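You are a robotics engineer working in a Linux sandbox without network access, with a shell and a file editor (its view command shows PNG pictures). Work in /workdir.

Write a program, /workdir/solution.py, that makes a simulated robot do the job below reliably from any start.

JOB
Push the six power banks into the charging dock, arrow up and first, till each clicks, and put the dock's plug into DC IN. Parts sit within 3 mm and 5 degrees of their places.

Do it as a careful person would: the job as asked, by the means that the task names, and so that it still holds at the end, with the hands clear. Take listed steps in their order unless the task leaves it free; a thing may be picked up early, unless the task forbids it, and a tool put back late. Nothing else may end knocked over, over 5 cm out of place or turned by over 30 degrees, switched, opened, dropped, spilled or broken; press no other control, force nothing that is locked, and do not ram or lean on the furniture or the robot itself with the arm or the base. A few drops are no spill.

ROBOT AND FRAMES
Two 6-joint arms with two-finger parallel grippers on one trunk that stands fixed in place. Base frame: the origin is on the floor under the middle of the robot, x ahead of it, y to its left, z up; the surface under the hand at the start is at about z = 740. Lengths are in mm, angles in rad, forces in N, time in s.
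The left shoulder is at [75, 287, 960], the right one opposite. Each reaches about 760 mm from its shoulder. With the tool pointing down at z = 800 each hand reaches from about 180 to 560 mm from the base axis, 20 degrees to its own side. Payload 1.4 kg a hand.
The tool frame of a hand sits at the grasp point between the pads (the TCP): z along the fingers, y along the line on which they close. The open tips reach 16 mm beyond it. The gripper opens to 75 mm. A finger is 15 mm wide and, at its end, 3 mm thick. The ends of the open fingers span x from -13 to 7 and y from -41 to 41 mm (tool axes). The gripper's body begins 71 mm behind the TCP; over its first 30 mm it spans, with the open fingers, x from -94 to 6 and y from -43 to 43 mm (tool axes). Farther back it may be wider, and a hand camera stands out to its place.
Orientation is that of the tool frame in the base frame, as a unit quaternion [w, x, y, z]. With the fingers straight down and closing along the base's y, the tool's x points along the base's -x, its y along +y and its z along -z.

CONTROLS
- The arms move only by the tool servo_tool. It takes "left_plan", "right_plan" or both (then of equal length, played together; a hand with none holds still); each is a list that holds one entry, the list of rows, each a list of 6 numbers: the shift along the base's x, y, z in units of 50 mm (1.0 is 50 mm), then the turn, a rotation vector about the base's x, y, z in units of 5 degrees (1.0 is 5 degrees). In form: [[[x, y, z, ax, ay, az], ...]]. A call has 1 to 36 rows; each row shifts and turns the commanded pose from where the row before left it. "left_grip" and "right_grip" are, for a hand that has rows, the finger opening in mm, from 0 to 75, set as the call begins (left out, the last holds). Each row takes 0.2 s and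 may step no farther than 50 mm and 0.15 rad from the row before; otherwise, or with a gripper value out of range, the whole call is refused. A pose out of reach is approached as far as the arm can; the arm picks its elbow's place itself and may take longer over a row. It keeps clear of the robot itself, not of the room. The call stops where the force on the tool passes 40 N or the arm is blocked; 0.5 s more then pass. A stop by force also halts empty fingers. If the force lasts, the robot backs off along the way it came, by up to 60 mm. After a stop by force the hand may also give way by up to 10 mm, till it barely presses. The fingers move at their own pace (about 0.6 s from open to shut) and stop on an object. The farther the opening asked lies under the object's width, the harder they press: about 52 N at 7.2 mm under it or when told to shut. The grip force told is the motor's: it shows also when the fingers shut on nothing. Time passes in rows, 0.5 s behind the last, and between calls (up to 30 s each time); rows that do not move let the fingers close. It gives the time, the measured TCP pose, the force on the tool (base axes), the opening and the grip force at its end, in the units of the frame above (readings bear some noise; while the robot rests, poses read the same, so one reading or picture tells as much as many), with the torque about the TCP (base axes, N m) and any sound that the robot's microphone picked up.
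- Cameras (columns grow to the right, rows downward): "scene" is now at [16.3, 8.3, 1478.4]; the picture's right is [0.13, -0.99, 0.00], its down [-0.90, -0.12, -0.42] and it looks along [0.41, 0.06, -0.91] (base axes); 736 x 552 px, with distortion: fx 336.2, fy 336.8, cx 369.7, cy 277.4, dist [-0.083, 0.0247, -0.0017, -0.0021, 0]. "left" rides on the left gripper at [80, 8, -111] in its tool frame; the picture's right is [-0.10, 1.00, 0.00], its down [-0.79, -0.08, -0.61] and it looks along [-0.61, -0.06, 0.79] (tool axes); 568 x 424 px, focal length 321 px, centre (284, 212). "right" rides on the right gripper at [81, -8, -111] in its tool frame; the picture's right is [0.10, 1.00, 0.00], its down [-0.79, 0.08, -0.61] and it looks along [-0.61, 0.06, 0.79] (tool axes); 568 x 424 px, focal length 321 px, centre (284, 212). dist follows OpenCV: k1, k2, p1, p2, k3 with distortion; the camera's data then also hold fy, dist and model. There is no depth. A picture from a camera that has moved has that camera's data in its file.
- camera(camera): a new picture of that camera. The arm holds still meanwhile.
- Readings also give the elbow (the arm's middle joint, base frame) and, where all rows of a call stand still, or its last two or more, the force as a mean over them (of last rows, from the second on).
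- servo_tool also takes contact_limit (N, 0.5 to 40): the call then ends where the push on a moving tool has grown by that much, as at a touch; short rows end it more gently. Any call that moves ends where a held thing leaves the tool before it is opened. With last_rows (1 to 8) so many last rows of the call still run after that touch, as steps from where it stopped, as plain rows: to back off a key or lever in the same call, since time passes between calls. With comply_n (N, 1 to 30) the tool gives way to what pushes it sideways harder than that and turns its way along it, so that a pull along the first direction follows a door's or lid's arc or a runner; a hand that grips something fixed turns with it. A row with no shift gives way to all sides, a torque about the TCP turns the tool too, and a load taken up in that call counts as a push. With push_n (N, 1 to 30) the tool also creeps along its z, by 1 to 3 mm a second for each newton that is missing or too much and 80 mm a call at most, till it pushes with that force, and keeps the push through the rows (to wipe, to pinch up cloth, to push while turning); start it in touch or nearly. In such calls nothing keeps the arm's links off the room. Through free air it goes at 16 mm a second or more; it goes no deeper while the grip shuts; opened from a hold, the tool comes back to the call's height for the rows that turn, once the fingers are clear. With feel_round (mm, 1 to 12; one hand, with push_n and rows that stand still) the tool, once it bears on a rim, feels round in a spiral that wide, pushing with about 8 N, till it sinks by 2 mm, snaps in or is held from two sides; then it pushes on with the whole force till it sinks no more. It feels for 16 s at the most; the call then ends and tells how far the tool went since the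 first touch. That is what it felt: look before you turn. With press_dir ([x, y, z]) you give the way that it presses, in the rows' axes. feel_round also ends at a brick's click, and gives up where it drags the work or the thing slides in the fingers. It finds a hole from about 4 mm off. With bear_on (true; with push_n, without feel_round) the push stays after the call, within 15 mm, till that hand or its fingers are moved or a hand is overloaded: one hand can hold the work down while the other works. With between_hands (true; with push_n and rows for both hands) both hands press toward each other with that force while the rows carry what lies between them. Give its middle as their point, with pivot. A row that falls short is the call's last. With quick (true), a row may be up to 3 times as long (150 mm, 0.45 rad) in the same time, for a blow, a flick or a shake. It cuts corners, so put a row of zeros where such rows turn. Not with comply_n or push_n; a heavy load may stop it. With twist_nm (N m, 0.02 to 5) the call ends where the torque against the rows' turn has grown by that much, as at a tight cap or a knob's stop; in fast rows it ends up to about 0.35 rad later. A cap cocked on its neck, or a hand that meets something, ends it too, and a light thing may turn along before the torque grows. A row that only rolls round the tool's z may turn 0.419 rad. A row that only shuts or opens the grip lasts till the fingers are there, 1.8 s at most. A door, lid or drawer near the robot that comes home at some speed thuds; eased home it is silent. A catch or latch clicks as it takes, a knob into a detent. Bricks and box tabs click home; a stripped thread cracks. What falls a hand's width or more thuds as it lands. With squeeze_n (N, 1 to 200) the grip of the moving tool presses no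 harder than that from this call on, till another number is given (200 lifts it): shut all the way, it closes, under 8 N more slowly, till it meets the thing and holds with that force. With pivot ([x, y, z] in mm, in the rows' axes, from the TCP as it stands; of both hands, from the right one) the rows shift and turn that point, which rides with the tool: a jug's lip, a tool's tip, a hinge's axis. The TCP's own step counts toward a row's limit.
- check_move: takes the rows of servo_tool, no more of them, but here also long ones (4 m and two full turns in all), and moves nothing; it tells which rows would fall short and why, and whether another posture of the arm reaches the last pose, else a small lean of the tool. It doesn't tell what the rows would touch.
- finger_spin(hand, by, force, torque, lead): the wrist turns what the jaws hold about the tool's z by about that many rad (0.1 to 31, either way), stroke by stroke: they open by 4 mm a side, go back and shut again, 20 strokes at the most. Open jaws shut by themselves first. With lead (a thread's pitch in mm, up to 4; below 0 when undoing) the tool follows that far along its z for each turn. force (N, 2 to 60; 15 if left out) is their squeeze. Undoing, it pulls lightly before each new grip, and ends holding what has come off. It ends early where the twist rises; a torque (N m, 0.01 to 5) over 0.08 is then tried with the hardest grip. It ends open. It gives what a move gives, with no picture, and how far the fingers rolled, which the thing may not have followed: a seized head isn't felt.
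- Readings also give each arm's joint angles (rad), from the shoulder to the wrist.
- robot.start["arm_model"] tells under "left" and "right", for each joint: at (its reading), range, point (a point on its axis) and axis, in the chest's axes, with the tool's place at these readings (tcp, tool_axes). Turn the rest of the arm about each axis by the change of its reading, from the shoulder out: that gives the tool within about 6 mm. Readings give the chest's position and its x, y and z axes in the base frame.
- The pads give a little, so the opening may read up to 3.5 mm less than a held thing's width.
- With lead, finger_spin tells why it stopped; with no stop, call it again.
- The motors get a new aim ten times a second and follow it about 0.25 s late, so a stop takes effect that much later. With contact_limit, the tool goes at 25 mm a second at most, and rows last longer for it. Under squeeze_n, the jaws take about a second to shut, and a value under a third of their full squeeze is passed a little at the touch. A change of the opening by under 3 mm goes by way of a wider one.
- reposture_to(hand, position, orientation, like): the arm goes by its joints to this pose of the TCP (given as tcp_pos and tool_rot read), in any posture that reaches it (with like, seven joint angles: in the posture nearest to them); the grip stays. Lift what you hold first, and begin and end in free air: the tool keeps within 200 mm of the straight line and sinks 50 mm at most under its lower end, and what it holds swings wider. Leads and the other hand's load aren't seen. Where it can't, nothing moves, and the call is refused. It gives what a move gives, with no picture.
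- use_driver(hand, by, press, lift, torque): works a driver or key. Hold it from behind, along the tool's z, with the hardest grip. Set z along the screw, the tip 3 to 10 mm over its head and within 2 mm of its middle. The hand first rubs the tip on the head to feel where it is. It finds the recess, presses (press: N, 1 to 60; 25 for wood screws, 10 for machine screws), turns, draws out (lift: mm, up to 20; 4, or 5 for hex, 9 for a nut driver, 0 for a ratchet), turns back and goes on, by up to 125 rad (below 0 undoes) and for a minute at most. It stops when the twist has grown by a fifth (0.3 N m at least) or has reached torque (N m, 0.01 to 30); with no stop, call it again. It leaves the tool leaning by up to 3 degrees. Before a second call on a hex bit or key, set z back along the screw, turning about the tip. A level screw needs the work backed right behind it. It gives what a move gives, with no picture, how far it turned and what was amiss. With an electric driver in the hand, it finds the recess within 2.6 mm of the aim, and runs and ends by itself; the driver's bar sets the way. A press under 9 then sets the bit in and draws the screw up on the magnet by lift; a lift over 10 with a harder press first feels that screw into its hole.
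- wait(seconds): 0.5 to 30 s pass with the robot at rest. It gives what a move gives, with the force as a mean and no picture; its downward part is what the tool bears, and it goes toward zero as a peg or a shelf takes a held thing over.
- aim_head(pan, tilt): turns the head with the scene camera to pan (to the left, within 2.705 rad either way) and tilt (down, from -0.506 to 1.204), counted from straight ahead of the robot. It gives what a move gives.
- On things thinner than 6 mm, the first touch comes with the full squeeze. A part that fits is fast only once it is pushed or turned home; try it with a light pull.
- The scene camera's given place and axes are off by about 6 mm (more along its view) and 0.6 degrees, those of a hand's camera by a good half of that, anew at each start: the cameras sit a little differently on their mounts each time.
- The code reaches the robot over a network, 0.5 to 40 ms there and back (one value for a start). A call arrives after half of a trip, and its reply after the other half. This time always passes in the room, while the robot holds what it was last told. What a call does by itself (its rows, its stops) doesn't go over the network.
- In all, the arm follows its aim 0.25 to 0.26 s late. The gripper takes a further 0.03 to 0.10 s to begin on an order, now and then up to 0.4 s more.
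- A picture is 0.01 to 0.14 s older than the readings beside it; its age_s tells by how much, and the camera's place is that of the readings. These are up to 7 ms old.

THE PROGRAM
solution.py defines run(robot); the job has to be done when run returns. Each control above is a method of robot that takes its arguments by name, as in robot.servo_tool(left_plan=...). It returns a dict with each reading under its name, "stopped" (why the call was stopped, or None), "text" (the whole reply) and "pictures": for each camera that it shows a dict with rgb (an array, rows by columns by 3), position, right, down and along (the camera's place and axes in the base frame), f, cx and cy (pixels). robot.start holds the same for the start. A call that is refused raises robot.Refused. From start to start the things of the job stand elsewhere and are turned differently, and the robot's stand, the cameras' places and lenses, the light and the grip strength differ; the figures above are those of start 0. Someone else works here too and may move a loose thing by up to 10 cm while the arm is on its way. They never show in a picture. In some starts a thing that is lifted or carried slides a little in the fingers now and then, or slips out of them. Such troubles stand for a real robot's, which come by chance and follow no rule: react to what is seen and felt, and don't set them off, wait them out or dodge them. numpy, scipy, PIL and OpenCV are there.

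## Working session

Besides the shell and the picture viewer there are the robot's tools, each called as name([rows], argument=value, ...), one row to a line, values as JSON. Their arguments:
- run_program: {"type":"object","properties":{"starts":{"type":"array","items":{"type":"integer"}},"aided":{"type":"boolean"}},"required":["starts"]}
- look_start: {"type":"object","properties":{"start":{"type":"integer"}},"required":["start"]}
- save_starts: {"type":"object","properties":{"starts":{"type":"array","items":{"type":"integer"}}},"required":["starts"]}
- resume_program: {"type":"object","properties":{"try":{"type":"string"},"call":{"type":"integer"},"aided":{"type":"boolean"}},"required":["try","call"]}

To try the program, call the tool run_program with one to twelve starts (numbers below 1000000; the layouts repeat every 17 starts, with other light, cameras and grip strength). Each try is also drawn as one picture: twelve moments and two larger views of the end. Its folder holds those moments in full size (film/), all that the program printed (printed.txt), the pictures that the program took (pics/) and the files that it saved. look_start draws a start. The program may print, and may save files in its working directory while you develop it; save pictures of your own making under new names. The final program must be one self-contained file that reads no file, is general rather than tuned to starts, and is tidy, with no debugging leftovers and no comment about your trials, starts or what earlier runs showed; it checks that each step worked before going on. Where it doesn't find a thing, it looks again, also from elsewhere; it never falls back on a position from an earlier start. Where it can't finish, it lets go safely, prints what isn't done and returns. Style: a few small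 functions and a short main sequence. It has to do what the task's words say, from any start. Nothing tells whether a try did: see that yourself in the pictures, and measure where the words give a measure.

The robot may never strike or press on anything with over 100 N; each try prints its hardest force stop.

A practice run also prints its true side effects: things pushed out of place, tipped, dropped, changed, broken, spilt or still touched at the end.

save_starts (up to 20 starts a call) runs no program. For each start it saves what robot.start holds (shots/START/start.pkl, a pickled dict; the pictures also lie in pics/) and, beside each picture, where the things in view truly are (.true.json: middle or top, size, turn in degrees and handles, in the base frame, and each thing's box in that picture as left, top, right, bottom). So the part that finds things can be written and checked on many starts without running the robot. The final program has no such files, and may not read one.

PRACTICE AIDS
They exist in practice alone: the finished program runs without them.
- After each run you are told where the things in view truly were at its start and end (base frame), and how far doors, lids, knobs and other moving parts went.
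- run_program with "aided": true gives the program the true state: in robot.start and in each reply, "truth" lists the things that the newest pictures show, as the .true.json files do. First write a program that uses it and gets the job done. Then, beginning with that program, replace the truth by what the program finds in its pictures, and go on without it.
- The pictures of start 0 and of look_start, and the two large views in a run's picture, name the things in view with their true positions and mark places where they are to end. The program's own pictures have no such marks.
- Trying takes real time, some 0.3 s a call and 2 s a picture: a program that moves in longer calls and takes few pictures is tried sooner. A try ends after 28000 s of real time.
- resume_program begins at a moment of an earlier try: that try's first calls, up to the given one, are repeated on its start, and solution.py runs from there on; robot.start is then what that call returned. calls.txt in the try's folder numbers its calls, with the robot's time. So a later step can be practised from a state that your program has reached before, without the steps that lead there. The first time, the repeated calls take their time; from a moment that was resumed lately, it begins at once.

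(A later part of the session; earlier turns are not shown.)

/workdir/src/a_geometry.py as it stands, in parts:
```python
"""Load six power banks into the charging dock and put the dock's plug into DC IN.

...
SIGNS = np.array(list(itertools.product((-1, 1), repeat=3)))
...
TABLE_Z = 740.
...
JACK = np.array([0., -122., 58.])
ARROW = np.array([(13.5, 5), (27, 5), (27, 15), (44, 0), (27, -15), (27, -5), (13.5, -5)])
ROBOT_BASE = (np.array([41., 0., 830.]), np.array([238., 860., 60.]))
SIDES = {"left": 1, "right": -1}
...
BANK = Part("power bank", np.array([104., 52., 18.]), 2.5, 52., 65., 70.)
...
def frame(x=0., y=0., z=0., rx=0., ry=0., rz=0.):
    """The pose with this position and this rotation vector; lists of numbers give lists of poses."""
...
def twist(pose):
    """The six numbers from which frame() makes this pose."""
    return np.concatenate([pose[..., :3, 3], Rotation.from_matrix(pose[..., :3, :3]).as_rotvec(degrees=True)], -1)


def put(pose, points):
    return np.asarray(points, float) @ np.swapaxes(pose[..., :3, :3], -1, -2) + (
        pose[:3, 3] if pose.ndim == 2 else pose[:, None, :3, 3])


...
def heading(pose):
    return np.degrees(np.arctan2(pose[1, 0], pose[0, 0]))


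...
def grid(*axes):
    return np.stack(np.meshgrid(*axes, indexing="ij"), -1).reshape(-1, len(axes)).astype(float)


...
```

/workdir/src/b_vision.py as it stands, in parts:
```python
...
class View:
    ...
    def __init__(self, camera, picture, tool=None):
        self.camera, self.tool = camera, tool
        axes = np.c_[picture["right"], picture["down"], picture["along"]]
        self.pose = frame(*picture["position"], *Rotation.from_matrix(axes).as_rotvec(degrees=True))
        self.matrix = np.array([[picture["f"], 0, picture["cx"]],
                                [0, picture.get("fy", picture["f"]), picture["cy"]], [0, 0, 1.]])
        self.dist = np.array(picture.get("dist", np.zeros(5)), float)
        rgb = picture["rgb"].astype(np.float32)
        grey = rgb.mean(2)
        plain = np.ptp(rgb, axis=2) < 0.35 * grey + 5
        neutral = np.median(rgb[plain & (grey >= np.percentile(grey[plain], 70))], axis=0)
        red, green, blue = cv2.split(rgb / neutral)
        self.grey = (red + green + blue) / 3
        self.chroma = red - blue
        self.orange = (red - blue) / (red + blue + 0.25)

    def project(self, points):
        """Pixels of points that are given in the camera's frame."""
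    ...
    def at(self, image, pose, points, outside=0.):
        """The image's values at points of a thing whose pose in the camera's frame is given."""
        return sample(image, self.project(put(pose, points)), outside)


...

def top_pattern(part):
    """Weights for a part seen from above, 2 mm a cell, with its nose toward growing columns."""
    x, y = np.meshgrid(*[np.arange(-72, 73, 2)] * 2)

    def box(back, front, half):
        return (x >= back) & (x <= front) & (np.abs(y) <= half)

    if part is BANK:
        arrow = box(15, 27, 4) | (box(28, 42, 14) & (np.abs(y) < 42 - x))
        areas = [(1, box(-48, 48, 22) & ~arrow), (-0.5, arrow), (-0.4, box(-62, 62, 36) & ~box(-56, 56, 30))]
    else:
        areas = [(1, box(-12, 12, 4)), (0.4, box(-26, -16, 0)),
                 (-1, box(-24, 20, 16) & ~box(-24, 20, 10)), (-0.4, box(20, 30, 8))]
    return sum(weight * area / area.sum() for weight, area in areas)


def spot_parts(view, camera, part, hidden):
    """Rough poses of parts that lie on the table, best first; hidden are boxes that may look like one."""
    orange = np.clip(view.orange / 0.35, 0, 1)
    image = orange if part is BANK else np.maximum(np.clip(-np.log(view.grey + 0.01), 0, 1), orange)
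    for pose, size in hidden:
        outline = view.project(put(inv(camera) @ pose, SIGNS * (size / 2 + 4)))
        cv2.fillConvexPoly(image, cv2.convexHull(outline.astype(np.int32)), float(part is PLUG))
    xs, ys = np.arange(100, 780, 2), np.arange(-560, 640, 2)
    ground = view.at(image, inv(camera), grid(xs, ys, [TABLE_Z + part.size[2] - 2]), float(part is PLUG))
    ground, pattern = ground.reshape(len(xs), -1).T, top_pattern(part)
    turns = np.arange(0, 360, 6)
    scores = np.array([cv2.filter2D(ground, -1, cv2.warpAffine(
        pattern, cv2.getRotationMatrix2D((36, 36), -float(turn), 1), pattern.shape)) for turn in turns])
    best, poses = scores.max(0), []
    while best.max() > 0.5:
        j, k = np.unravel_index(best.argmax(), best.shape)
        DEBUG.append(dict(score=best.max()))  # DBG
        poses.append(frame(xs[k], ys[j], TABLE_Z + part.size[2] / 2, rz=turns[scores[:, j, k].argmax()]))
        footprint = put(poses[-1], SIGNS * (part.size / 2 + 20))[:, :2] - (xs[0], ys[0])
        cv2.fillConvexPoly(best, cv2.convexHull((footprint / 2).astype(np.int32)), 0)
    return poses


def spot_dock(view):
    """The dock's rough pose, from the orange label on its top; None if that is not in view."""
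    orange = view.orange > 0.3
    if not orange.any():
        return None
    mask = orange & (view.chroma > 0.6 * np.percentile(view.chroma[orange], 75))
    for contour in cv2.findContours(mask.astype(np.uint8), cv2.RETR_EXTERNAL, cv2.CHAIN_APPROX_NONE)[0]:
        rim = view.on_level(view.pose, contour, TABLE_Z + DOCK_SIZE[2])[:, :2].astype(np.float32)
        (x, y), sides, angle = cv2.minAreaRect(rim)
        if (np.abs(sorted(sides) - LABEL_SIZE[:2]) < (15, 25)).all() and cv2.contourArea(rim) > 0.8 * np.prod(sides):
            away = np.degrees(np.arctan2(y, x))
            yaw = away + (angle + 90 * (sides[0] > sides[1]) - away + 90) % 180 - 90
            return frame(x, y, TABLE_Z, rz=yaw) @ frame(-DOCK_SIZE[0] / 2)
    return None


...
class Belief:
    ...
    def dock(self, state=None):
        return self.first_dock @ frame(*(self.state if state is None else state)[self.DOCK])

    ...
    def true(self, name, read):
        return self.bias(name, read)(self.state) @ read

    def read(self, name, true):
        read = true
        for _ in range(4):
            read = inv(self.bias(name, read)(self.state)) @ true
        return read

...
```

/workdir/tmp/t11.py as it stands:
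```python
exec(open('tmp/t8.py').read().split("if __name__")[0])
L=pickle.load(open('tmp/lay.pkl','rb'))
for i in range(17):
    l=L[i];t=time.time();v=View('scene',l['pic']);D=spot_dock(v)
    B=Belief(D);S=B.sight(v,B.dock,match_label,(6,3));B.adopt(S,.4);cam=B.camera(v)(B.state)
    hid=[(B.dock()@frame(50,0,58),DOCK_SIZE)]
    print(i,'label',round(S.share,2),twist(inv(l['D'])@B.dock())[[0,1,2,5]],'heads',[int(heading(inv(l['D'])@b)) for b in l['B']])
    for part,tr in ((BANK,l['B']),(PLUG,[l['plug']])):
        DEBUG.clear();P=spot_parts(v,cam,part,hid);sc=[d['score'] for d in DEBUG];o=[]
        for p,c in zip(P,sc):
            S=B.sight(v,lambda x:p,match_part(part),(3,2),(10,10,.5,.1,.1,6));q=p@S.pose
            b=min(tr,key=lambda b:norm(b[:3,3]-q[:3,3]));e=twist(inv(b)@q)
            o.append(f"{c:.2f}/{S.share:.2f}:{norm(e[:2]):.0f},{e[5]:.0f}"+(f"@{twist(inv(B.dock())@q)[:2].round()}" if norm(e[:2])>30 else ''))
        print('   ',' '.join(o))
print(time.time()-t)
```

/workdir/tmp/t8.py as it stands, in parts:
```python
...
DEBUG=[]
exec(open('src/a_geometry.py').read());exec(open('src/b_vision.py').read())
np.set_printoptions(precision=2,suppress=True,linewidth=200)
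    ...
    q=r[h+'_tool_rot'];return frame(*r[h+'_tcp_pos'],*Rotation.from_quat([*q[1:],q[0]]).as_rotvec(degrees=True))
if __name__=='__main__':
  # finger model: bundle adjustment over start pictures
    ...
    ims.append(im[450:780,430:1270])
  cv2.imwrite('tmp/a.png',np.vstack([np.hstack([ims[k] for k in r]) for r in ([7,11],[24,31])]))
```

```bash
cd /workdir; python - <<'E'
p='src/b_vision.py';s=open(p).read()
s=s.replace('''    orange = np.clip(view.orange / 0.35, 0, 1)
    image = orange if part is BANK else np.maximum(np.clip(-np.log(view.grey + 0.01), 0, 1), orange)
''','''    if part is BANK:
        image = np.clip(2 * view.chroma / view.bright_orange - 0.7, 0, 1)
    else:
        image = np.clip(np.maximum(-np.log(view.grey + 0.01), 4 * view.orange - 0.4), 0, 1)
''')
s=s.replace('''        self.orange = (red - blue) / (red + blue + 0.25)
''','''        self.orange = (red - blue) / (red + blue + 0.25)
        self.bright_orange = np.percentile(np.append(self.chroma[self.orange > 0.3], 0.8), 75)
''')
s=s.replace('''    orange = view.orange > 0.3
    if not orange.any():
        return None
    mask = orange & (view.chroma > 0.6 * np.percentile(view.chroma[orange], 75))
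''','''    mask = (view.orange > 0.3) & (view.chroma > 0.6 * view.bright_orange)
''')
s=s.replace('''(-0.5, arrow), (-0.4, box(-62, 62, 36) & ~box(-56, 56, 30))]''','''(-0.4, arrow), (-0.6, box(-62, 62, 36) & ~box(-54, 54, 28))]''')
s=s.replace('''[(1, box(-12, 12, 4)), (0.4, box(-26, -16, 0)),
                 (-1, box(-24, 20, 16) & ~box(-24, 20, 10)), (-0.4, box(20, 30, 8))]''','''[(0.7, box(-12, 12, 4)), (0.2, box(-26, -16, 0)),
                 (-1, box(-24, 20, 16) & ~box(-24, 20, 10)), (-0.4, box(20, 30, 8))]''')
s=s.replace("best.max() > 0.5:","best.max() > 0.55:")
open(p,'w').write(s)
s=open('tmp/t11.py').read()
s=s.replace("hid=[(B.dock()@frame(50,0,58),DOCK_SIZE)]","hid=[(B.dock()@frame(50,0,58),DOCK_SIZE),(frame(ROBOT_BASE[0][0],0,830),ROBOT_BASE[1])]")
s=s.replace("zip(P,sc)","zip(P[:7 if part is BANK else 3],sc)").replace("print('   ',' '.join(o))","print('   ',len(P),' '.join(o))").replace("print(i,'label',round(S.share,2),twist(inv(l['D'])@B.dock())[[0,1,2,5]],'heads',[int(heading(inv(l['D'])@b)) for b in l['B']])","print(i,end='')")
open('tmp/t11.py','w').write(s)
E
time python tmp/t11.py | cut -c1-200
```

```text
0    6 0.92/0.77:6,-0 0.92/0.78:6,-0 0.90/0.66:8,0 0.89/0.62:6,1 0.88/0.73:7,1 0.60/0.68:6,-0
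    4 0.75/0.83:475,-36@[300. 115.] 0.70/0.00:614,89@[377. 234.] 0.59/0.00:468,149@[359.  30.]
1    6 0.91/0.62:2,0 0.91/0.60:2,0 0.91/0.53:2,1 0.88/0.71:3,1 0.88/0.57:2,0 0.88/0.89:3,0
    2 0.80/0.83:473,-41@[383.  20.] 0.71/1.00:6,-4
2    6 0.92/0.83:5,-1 0.92/0.83:7,-1 0.92/0.46:3,0 0.91/0.66:9,-0 0.87/0.69:9,1 0.87/0.88:8,-1
    1 0.72/0.88:4,-3
3    6 0.91/0.58:14,1 0.91/0.57:16,1 0.90/0.61:15,0 0.90/0.46:13,3 0.89/0.64:13,3 0.84/0.54:10,3
    5 0.70/0.83:519,-30@[282. 179.] 0.70/0.83:13,-1 0.62/0.00:479,143@[326.  91.]
4    6 0.93/0.76:12,-0 0.92/0.51:10,0 0.92/0.77:12,-0 0.91/0.74:13,0 0.88/0.62:13,-1 0.88/0.70:13,-0
    3 0.61/0.00:297,-176@[250. -80.] 0.61/0.00:173,-176@[ -50. -411.] 0.60/0.62:804,-151@[ 20. 558.]
5    6 0.93/0.56:3,0 0.92/0.69:6,0 0.92/0.78:5,-0 0.92/0.74:2,0 0.91/0.74:5,1 0.90/0.68:5,0
    6 0.74/0.67:551,-34@[344. 208.] 0.62/0.00:1039,-88@[-308.  756.] 0.61/0.00:664,20@[347. 341.]
6    6 0.91/0.79:5,0 0.91/0.64:3,0 0.90/0.85:3,-0 0.90/0.62:4,-0 0.85/0.77:5,-0 0.84/0.77:5,1
    1 0.66/0.83:6,1
7    6 0.91/0.75:15,1 0.90/0.70:15,-1 0.90/0.71:17,-1 0.90/0.77:18,0 0.88/0.71:18,-1 0.86/0.68:20,2
    3 0.68/0.00:1025,-173@[-345.  740.] 0.56/1.00:10,-4 0.55/0.00:1019,-83@[-427.  701.]
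8    6 0.92/0.59:13,0 0.90/0.57:15,-0 0.90/0.43:13,3 0.89/0.58:14,1 0.87/0.50:14,1 0.72/0.56:14,-0
    2 0.62/0.88:10,-2 0.57/0.00:347,-170@[272. -40.]
9    6 0.90/0.68:12,-3 0.90/0.76:19,0 0.89/0.79:18,-0 0.88/0.74:21,0 0.88/0.79:11,-1 0.81/0.68:14,-1
    2 0.76/0.67:10,-3 0.57/0.00:403,-171@[250.  61.]
10    6 0.91/0.66:8,1 0.91/0.41:5,1 0.91/0.65:8,1 0.90/0.83:8,0 0.90/0.48:7,0 0.86/0.69:8,1
    4 0.75/1.00:4,-2 0.65/0.62:407,95@[-286. -555.] 0.64/0.75:871,85@[-281.  565.]
11    6 0.93/0.62:9,1 0.92/0.91:9,1 0.91/0.53:7,2 0.90/0.64:12,-0 0.90/0.84:11,1 0.87/0.64:13,1
    2 0.74/0.88:10,-4 0.61/0.00:275,-173@[ 242. -165.]
12    6 0.94/0.68:13,-1 0.93/0.87:13,-1 0.92/0.69:16,-1 0.92/0.75:22,-1 0.91/0.66:10,-1 0.90/0.65:9,-1
    3 0.68/0.50:914,71@[-291.  599.] 0.62/0.00:95,162@[ -44. -182.] 0.57/0.00:409,-174@[248.  39.]
13    6 0.93/0.77:14,-1 0.92/0.59:15,0 0.91/0.57:13,2 0.91/0.57:16,1 0.88/0.76:16,1 0.87/0.62:16,1
    1 0.68/0.75:18,-0
14    6 0.92/0.59:4,-0 0.92/0.80:6,0 0.91/0.78:5,0 0.91/0.97:4,1 0.89/0.65:6,2 0.86/0.75:8,2
    1 0.68/0.88:3,-4
15    6 0.90/0.68:10,0 0.90/0.75:6,1 0.89/0.68:8,0 0.89/0.47:11,1 0.86/1.00:11,1 0.83/0.58:13,0
    1 0.66/0.83:10,2
16    5 0.91/0.64:9,0 0.90/0.69:11,2 0.85/0.77:12,-0 0.85/0.58:10,-0 0.58/0.31:8,0
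    0 
7.586099624633789
real	2m14.301s
user	2m1.194s
sys	0m16.821s
```

```bash
cd /workdir; cat > tmp/t12.py <<'E'
exec(open('tmp/t8.py').read().split("if __name__")[0])
import glob
L=pickle.load(open('tmp/lay.pkl','rb'))
for i in range(17):
    D=L[i]['D'];o=[]
    for f in glob.glob(f'shots/{i}/pics/*scene*.true.json'):
        for t in json.load(open(f))['things']:
            if 'leaflet' in t['name']:
                P=inv(D)@frame(*t['centre'],rz=t['yaw']);c=put(P,grid([-.5,.5],[-.5,.5],[0])*t['size'])[:,:2]
                o.append(('leaf',c.round().astype(int).tolist()))
            elif t['name'] not in('rental power bank','dock plug','dock cord') and 'charging' not in t['name']: o.append((t['name'],t['centre']))
    print(i,o[0][1],o[1:],[tuple(put(inv(D),b[:3,3])[:2].astype(int).tolist()) for b in L[i]['B'] if put(inv(D),b[:3,3])[0]>20])
ims=[cv2.cvtColor(L[i]['pic']['rgb'],4) for i in (0,4,12,16)]
cv2.imwrite('tmp/a.png',np.vstack([np.hstack(ims[:2]),np.hstack(ims[2:])]))
E
python tmp/t12.py
```

```text
0 [[119, 223], [310, 254], [185, -191], [376, -161]] [] [(31, 254), (91, 384)]Traceback (most recent call last):
  File "/workdir/tmp/t12.py", line 12, in <module>
    print(i,o[0][1],o[1:],[tuple(put(inv(D),b[:3,3])[:2].astype(int).tolist()) for b in L[i]['B'] if put(inv(D),b[:3,3])[0]>20])
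            ~^^^
IndexError: list index out of range
```

View /workdir/tmp/a.png

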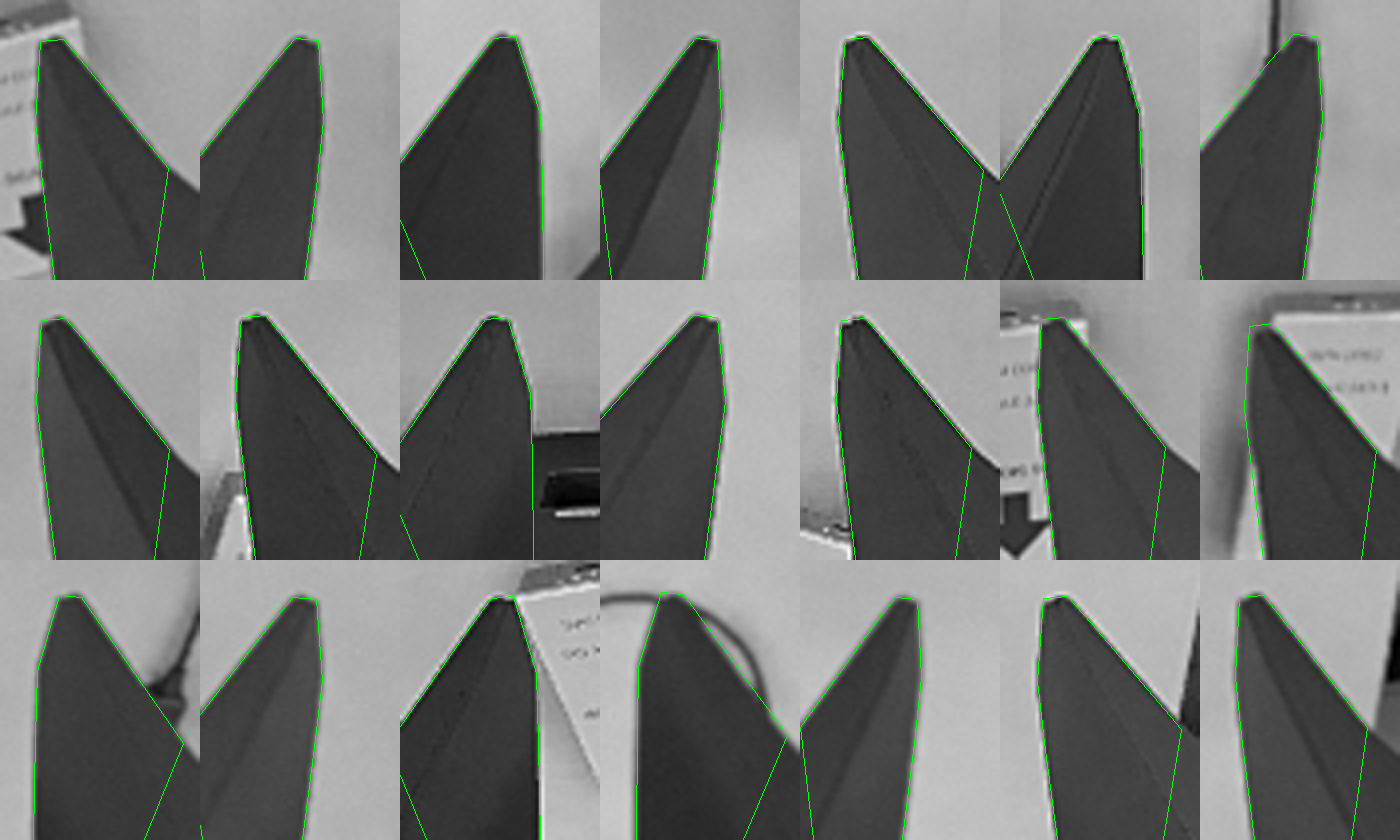

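```bash
cd /workdir; sed -i "s/print(i,o\[0\]\[1\],o\[1:\],/print(i,o[:1],/; s/pics\/\*scene\*/pics\/*/" tmp/t12.py; python tmp/t12.py
```

```text
0 [('leaf', [[119, 223], [310, 254], [185, -191], [376, -161]])] [(31, 254), (91, 384)]
1 [] [(89, 240), (42, 338)]
2 [] []
3 [('leaf', [[124, 299], [317, 296], [118, -121], [311, -124]])] [(44, 367)]
4 [] [(67, 242), (63, 392)]
5 [] []
6 [] [(62, 238), (27, 362)]
7 [] [(36, 233), (107, 343)]
8 [] [(116, 237), (112, 344)]
9 [] [(42, 242), (87, 383)]
10 [] [(37, 261), (130, 355)]
11 [] [(81, 230), (134, 356)]
12 [] []
13 [] []
14 [] [(44, 237), (137, 356)]
15 [] [(54, 233), (110, 350)]
16 [] [(85, 213), (30, 322)]
```

View /workdir/tmp/a.png

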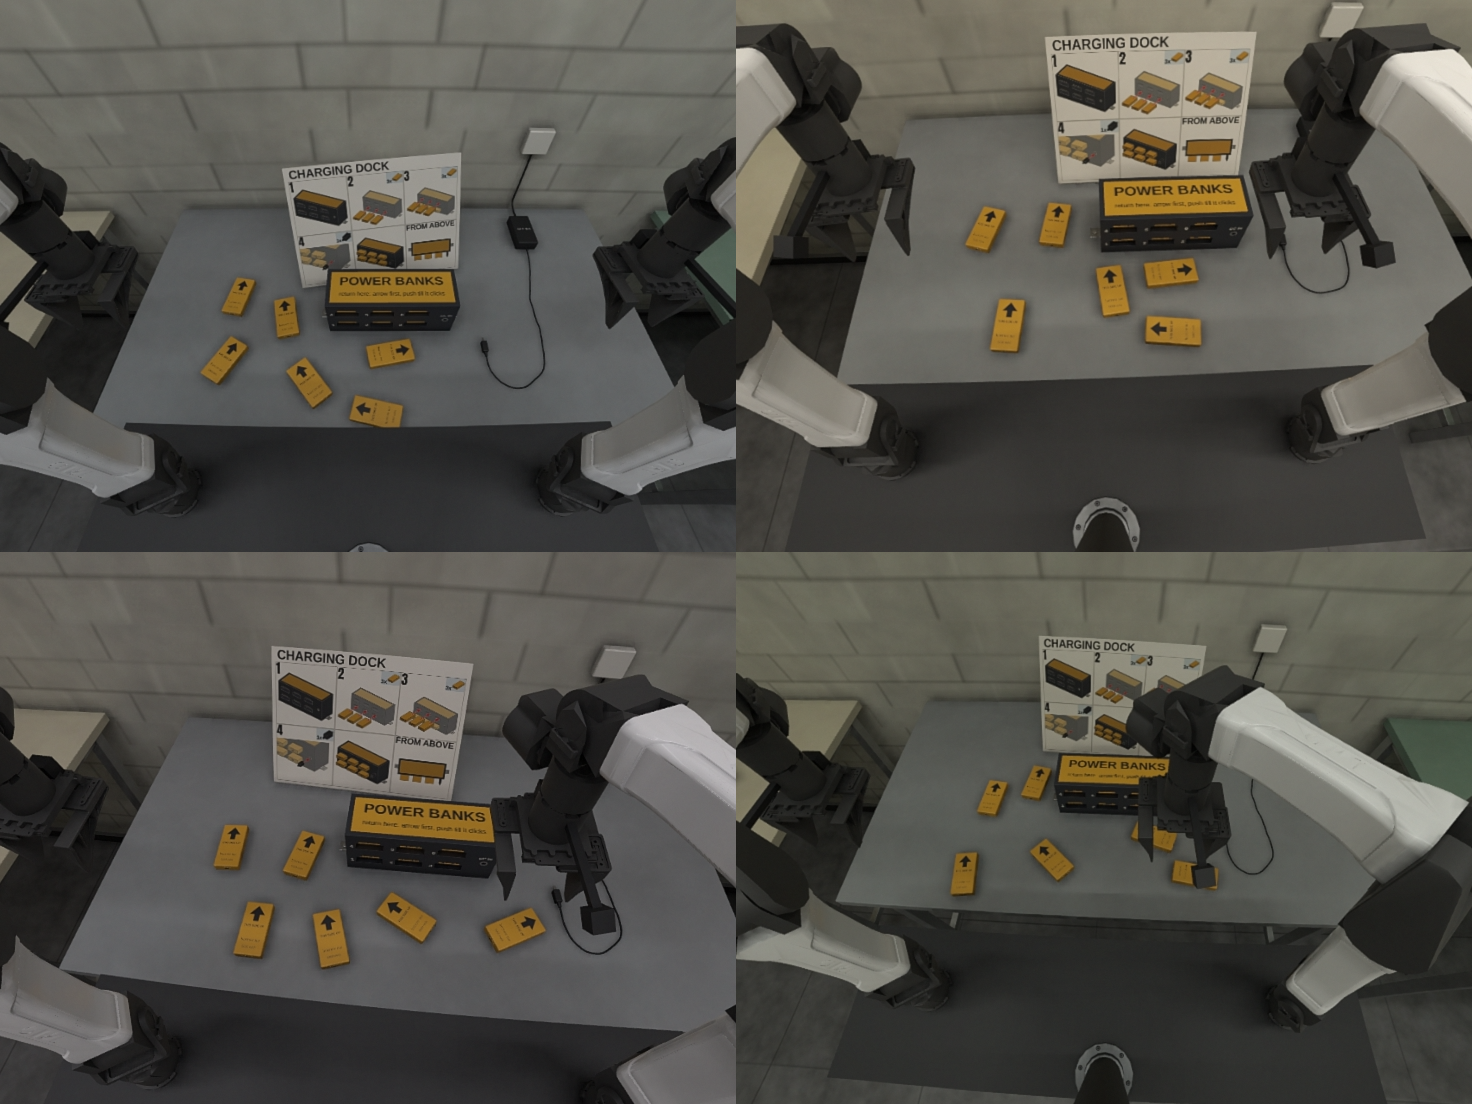

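```bash
cd /workdir; python - <<'E'
p='src/b_vision.py';s=open(p).read()
a=s.index("def top_pattern");b=s.index("def spot_dock")
s=s[:a]+'''def top_pattern(part):
    """Cell size and areas of a part seen from above: first its body, then those that must differ from it."""
    cell = 4 if part is BANK else 2
    x, y = np.meshgrid(*[np.arange(-18, 19) * cell] * 2)

    def box(back, front, half, middle=0):
        return (x >= back) & (x <= front) & (np.abs(y - middle) <= half)

    if part is BANK:
        arrow = box(16, 28, 0) | (box(28, 40, 12) & (np.abs(y) < 41 - x))
        areas = [box(-48, 48, 20) & ~box(12, 44, 12), arrow, box(-60, 60, 36) & ~box(-52, 52, 28)]
    else:
        areas = [box(-12, 12, 4) | box(-24, 0, 2), box(-20, 16, 2, 14), box(-20, 16, 2, -14), box(22, 32, 2)]
    return cell, [(area / area.sum()).astype(np.float32) for area in areas]


def spot_parts(view, camera, part, near, hidden):
    """Rough poses of such parts on the table round a point, best first; hidden boxes are left out."""
    if part is BANK:
        image, blank = np.clip(2 * view.chroma / view.bright_orange - 0.7, 0, 1), 0.
    else:
        image, blank = np.clip(np.maximum(-np.log(view.grey + 0.01), 4 * view.orange - 0.4), 0, 1), 1.
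    for pose, size in hidden:
        outline = view.project(put(inv(camera) @ pose, SIGNS * (size / 2 + 3)))
        cv2.fillConvexPoly(image, cv2.convexHull(outline.astype(np.int32)), blank)
    cell, areas = top_pattern(part)
    xs, ys = near[0] + cell * np.arange(-120, 121), near[1] + cell * np.arange(-150, 151)
    ground = view.at(image, inv(camera), grid(xs, ys, [TABLE_Z + part.size[2] - 2]), blank).reshape(len(xs), -1).T
    turns, scores = np.arange(0., 360, 8), []
    for turn in turns:
        turning = cv2.getRotationMatrix2D((18, 18), -turn, 1)
        body, *others = (cv2.filter2D(ground, -1, cv2.warpAffine(area, turning, area.shape)) for area in areas)
        scores.append(body - np.max(others, axis=0))
    best, poses = np.max(scores, axis=0), []
    while best.max() > 0.5:
        j, k = np.unravel_index(best.argmax(), best.shape)
        DEBUG.append(dict(score=best.max()))  # DBG
        poses.append(frame(xs[k], ys[j], TABLE_Z + part.size[2] / 2, rz=turns[np.argmax([s[j, k] for s in scores])]))
        footprint = put(poses[-1], SIGNS * (part.size / 2 + 20))[:, :2] - (xs[0], ys[0])
        cv2.fillConvexPoly(best, cv2.convexHull((footprint / cell).astype(np.int32)), 0)
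    return poses


'''+s[b:]
open(p,'w').write(s)
p='src/a_geometry.py';s=open(p).read()
s=s.replace("ARROW = np.array([(13.5, 5), (27, 5), (27, 15), (44, 0), (27, -15), (27, -5), (13.5, -5)])\n","")
open(p,'w').write(s)
s=open('tmp/t11.py').read()
s=s.replace("spot_parts(v,cam,part,hid)","spot_parts(v,cam,part,(400,50) if part is BANK else put(D,JACK+[-60,-60,0]),hid)")
open('tmp/t11.py','w').write(s)
E
time python tmp/t11.py | cut -c1-200
```

```text
0    6 0.82/0.73:5,-1 0.82/0.91:7,-0 0.79/0.75:9,1 0.79/0.69:5,1 0.78/0.62:7,1 0.51/0.44:2,5
    1 0.64/0.75:11,-1
1    6 0.79/0.73:2,0 0.79/0.63:3,1 0.79/0.61:4,1 0.79/0.67:3,1 0.78/0.66:1,0 0.77/0.67:3,0
    1 0.77/0.88:6,-8
2    6 0.80/0.69:8,-0 0.79/0.83:8,-1 0.79/0.46:3,1 0.79/0.86:5,0 0.77/0.93:6,-1 0.75/0.58:10,-1
    1 0.79/0.88:4,-3
3    6 0.83/0.68:17,2 0.82/0.73:12,1 0.82/0.46:13,3 0.78/0.68:14,-0 0.78/0.42:11,1 0.73/0.57:9,1
    1 0.78/1.00:14,4
4    6 0.84/0.69:12,-1 0.82/0.51:10,1 0.81/0.66:13,-1 0.81/0.59:12,2 0.79/0.50:11,0 0.78/0.53:12,1
    4 0.71/0.00:348,4@[-250. -484.] 0.67/0.00:91,148@[ -13. -336.] 0.61/0.00:45,156@[ -23. -210.]
5    6 0.86/0.74:2,-0 0.85/0.76:5,1 0.83/0.72:5,0 0.82/0.53:2,0 0.82/0.74:5,1 0.80/0.81:5,0
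    5 0.83/0.00:313,2@[-173. -485.] 0.76/0.00:89,146@[  23. -321.] 0.70/0.00:337,178@[-211. -485.]
6    6 0.82/0.82:5,1 0.80/0.69:3,0 0.79/0.92:3,-0 0.79/0.61:4,-0 0.77/0.64:6,2 0.75/0.59:4,-0
    1 0.75/0.83:6,0
7    6 0.85/0.75:15,1 0.85/0.77:17,-0 0.84/0.71:17,-0 0.81/0.69:18,1 0.80/0.83:19,-1 0.74/0.91:21,1
    1 0.65/0.83:9,-1
8    6 0.85/0.67:14,1 0.80/0.46:14,1 0.80/0.53:15,1 0.78/0.65:15,1 0.73/0.71:15,1 0.60/0.50:13,-1
    1 0.70/0.75:8,-2
9    6 0.82/0.71:17,-0 0.80/0.84:19,-0 0.80/0.68:11,-1 0.78/0.62:20,1 0.78/0.82:12,-1 0.69/0.61:14,-0
    2 0.81/0.67:9,-3 0.51/0.00:39,-171@[ -19. -278.]
10    6 0.81/0.68:8,0 0.79/0.41:7,1 0.78/0.44:6,-0 0.78/0.66:7,0 0.77/0.70:8,0 0.75/0.56:7,-0
    2 0.80/0.88:5,2 0.53/0.00:32,-165@[ -36. -258.]
11    6 0.84/0.74:9,1 0.83/0.75:8,1 0.82/0.97:12,1 0.82/0.50:10,1 0.80/0.68:14,0 0.79/0.44:8,2
    4 0.78/0.62:11,-1 0.70/0.62:333,-65@[-282. -474.] 0.57/0.00:320,-97@[-289. -432.]
12    6 0.90/0.65:13,-1 0.88/0.75:22,-1 0.87/0.67:17,-1 0.87/0.87:13,-1 0.83/0.78:10,-1 0.83/0.53:10,-2
    2 0.78/0.38:91,171@[ -41. -185.] 0.63/0.75:27,-5
13    6 0.84/0.59:15,0 0.82/0.47:15,-1 0.82/0.75:14,1 0.81/0.71:13,-1 0.81/0.62:14,1 0.78/0.73:16,2
    1 0.77/0.88:19,-6
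14    6 0.84/0.75:8,2 0.83/0.91:5,1 0.83/0.75:4,-1 0.81/0.70:5,1 0.81/0.62:3,0 0.80/0.77:7,1
    2 0.75/0.88:4,0 0.54/0.00:39,169@[ -70. -277.]
15    6 0.79/0.71:7,1 0.78/0.64:9,-0 0.78/0.63:11,2 0.75/0.64:8,0 0.72/0.58:13,2 0.71/0.83:10,1
    1 0.77/0.83:12,2
16    6 0.83/0.64:9,0 0.81/0.72:11,2 0.77/0.58:10,1 0.76/0.54:9,1 0.67/0.45:8,0 0.63/0.17:40,-87@[-188. -162.]
    1 0.58/0.00:207,-179@[-124.  -89.]
10.346116781234741
real	2m47.793s
user	2m50.988s
sys	0m0.452s
```

```bash
cd /workdir; sed 's/range(17)/[3]/' tmp/t11.py > tmp/t11b.py; python -m cProfile -s tottime tmp/t11b.py | head -16 | cut -c1-150
```

```text
3    6 0.83/0.68:17,2 0.82/0.73:12,1 0.82/0.46:13,3 0.78/0.68:14,-0 0.78/0.42:11,1 0.73/0.57:9,1
    1 0.78/1.00:14,4
12.947026014328003
         575586 function calls (560756 primitive calls) in 13.809 seconds

   Ordered by: internal time

   ncalls  tottime  percall  cumtime  percall filename:lineno(function)
      315   11.765    0.037   11.765    0.037 {filter2D}
      796    0.697    0.001    0.697    0.001 {method 'reduce' of 'numpy.ufunc' objects}
        1    0.110    0.110    0.199    0.199 <string>:6(__init__)
      380    0.063    0.000    0.063    0.000 {built-in method marshal.loads}
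    67/64    0.063    0.001    0.070    0.001 {built-in method _imp.create_dynamic}
      214    0.045    0.000    0.061    0.000 <string>:23(project)
      349    0.038    0.000    0.047    0.000 _linalg.py:557(inv)
      315    0.027    0.000    0.027    0.000 {warpAffine}
```

```bash
cd /workdir; python - <<'E'
p='src/b_vision.py';s=open(p).read()
a=s.index("def top_pattern");b=s.index("def spot_dock")
s=s[:a]+'''def top_pattern(part):
    """Points on a part as seen from above: first on its body, then groups that must differ from it."""
    if part is BANK:
        return [np.vstack([grid(np.arange(-47, 12, 8), [-21, -7, 7, 21], [0]), grid([20, 33, 47], [-21, 21], [0])]),
                np.vstack([grid([18, 24, 30, 36], [0], [0]), grid([30], [-7, 7], [0])]),
                np.vstack([grid(np.arange(-45, 46, 15), [-33, 33], [0]), grid([-59, 59], [-20, 0, 20], [0])])]
    along = np.arange(-20, 17, 6)
    return [np.vstack([grid(np.arange(-12, 13, 4), [-4, 0, 4], [0]), grid([-24, -20, -16], [-1, 1], [0])]),
            grid(along, [13], [0]), grid(along, [-13], [0]), grid([22, 26, 30], [-2, 0, 2], [0])]


def spot_parts(view, camera, part, near, hidden):
    """Rough poses of such parts on the table round a point, best first; hidden boxes are left out."""
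    if part is BANK:
        cell, blank, image = 4, 0., np.clip(2 * view.chroma / view.bright_orange - 0.7, 0, 1)
    else:
        cell, blank, image = 2, 1., np.clip(np.maximum(-np.log(view.grey + 0.01), 4 * view.orange - 0.4), 0, 1)
    for pose, size in hidden:
        outline = view.project(put(inv(camera) @ pose, SIGNS * (size / 2 + 3)))
        cv2.fillConvexPoly(image, cv2.convexHull(outline.astype(np.int32)), blank)
    cells = grid(*(near[k] + cell * np.arange(-150, 151) for k in (0, 1)), [TABLE_Z + part.size[2] - 2])
    ground = view.at(image, inv(camera), cells, blank).reshape(301, 301)
    blobs = np.flatnonzero(cv2.blur(ground, (7, 7)) - cv2.blur(ground, (31, 31)) > 0.15)
    turns, scores = np.arange(0., 360, 6), []
    for turn in turns:
        steps = (np.rint(put(frame(rz=turn), points) / cell).astype(int) @ (301, 1, 0) for points in top_pattern(part))
        body, *others = (ground.take(blobs[:, None] + step, mode="clip").mean(1) for step in steps)
        scores.append(body - np.max(others, axis=0))
    best, turn, poses = np.max(scores, axis=0), turns[np.argmax(scores, axis=0)], []
    while best.max(initial=0) > 0.5:
        k = best.argmax()
        DEBUG.append(dict(score=best.max()))  # DBG
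        poses.append(frame(*cells[blobs[k], :2], TABLE_Z + part.size[2] / 2, rz=turn[k]))
        best[(np.abs(put(inv(poses[-1]), cells[blobs])) < part.size / 2 + 22).all(1)] = 0
    return poses


'''+s[b:]
open(p,'w').write(s)
E
time python tmp/t11.py | cut -c1-200
```

```text
0    6 0.94/0.72:9,-0 0.94/0.80:5,-0 0.92/0.75:6,-1 0.90/0.73:5,1 0.89/0.58:7,0 0.52/0.74:6,-0
    3 0.62/0.88:12,3 0.52/0.00:293,173@[223. -84.] 0.50/0.00:287,-91@[ 243. -154.]
1    6 0.94/0.66:3,-0 0.93/0.67:3,0 0.92/0.67:1,1 0.92/0.67:2,1 0.89/0.61:4,1 0.88/0.67:3,0
    2 0.75/0.67:5,-16 0.54/0.00:315,-17@[ 272. -106.]
2    6 0.96/0.62:6,-1 0.94/0.66:3,-2 0.92/0.66:10,-1 0.88/0.43:3,1 0.87/0.62:9,0 0.84/0.83:8,-1
    1 0.78/0.75:5,2
3    6 0.93/0.57:16,1 0.90/0.61:15,-1 0.87/0.62:12,1 0.87/0.46:13,3 0.86/0.62:14,-1 0.78/0.57:11,2
    1 0.78/0.83:13,-1
4    6 0.96/0.51:12,-1 0.94/0.71:13,0 0.93/0.57:12,1 0.91/0.63:12,-0 0.89/0.61:12,-0 0.87/0.67:13,1
    8 0.81/0.00:352,88@[235.  19.] 0.66/0.00:376,178@[-133.  105.] 0.65/0.00:320,-62@[236. -27.]
5    6 0.98/0.81:4,-1 0.95/0.68:5,0 0.94/0.78:5,-0 0.93/0.76:5,1 0.93/0.74:2,-0 0.90/0.74:5,1
    6 0.67/0.67:44,158@[  46. -205.] 0.66/0.00:87,146@[  21. -319.] 0.65/0.00:319,170@[-189. -481.]
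6    6 0.95/0.85:3,-0 0.92/0.79:5,1 0.89/0.75:2,-1 0.84/0.59:7,1 0.84/0.54:6,1 0.81/0.82:5,1
    2 0.75/0.67:8,1 0.57/0.00:373,-76@[227.  -1.]
7    6 0.97/0.73:15,-0 0.92/0.85:18,0 0.92/0.62:18,-1 0.92/0.75:15,1 0.91/0.75:17,-0 0.85/0.50:20,0
    1 0.64/0.67:9,1
8    6 0.95/0.57:15,-0 0.92/0.65:14,0 0.90/0.46:15,-1 0.88/0.43:13,3 0.85/0.83:15,1 0.68/0.53:13,-0
    1 0.67/0.75:8,3
9    6 0.94/0.76:19,0 0.89/0.75:11,-2 0.86/0.79:19,-0 0.86/0.68:11,-1 0.82/0.70:21,-0 0.74/0.68:13,-1
    1 0.81/0.83:10,-3
10    6 0.98/0.83:8,0 0.89/0.76:9,0 0.89/0.66:7,0 0.87/0.41:5,1 0.87/0.48:7,0 0.86/0.58:7,2
    2 0.80/0.88:3,-2 0.58/0.00:298,-99@[229. -77.]
11    6 0.94/0.68:12,0 0.92/0.71:10,1 0.91/0.88:12,1 0.90/0.72:10,0 0.89/0.41:6,2 0.88/0.68:14,0
    6 0.80/0.00:327,91@[231. -67.] 0.78/0.75:10,-0 0.72/0.38:299,-77@[ 228. -105.]
12    6 0.98/0.69:22,-1 0.96/0.67:17,-2 0.96/0.87:13,-1 0.96/0.66:10,-1 0.94/0.65:13,-1 0.93/0.61:8,-1
    3 0.76/0.50:91,168@[ -41. -185.] 0.61/0.75:28,-0 0.50/0.00:138,-144@[-147. -318.]
13    6 0.95/0.57:16,0 0.95/0.59:15,0 0.94/0.65:15,-0 0.94/0.68:14,2 0.86/0.64:15,-1 0.83/0.62:14,1
    2 0.74/1.00:19,-10 0.51/0.00:131,-12@[ -19. -365.]
14    6 0.96/0.66:4,-1 0.95/0.91:5,1 0.92/0.69:7,2 0.91/0.56:3,1 0.90/0.83:7,1 0.89/0.75:8,2
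    3 0.74/0.88:4,-4 0.53/0.38:437,85@[237.  62.] 0.53/0.00:38,169@[ -68. -275.]
15    6 0.92/0.75:8,-1 0.91/0.63:10,1 0.91/0.82:7,1 0.88/0.64:9,-0 0.82/0.71:13,3 0.78/0.62:10,1
    5 0.76/0.83:12,2 0.59/0.00:382,159@[-147.  113.] 0.53/0.00:357,87@[236.  35.]
16    6 0.97/0.64:9,0 0.91/0.69:11,2 0.85/0.58:10,-0 0.81/0.58:10,1 0.63/0.27:23,-71 0.58/0.00:39,-80@[-182. -160.]
    4 0.87/0.00:378,-99@[230. -32.] 0.64/0.00:348,63@[232. -82.] 0.54/0.50:208,-177@[-123.  -89.]
0.7375545501708984
real	0m14.938s
user	0m18.231s
sys	0m0.251s
```

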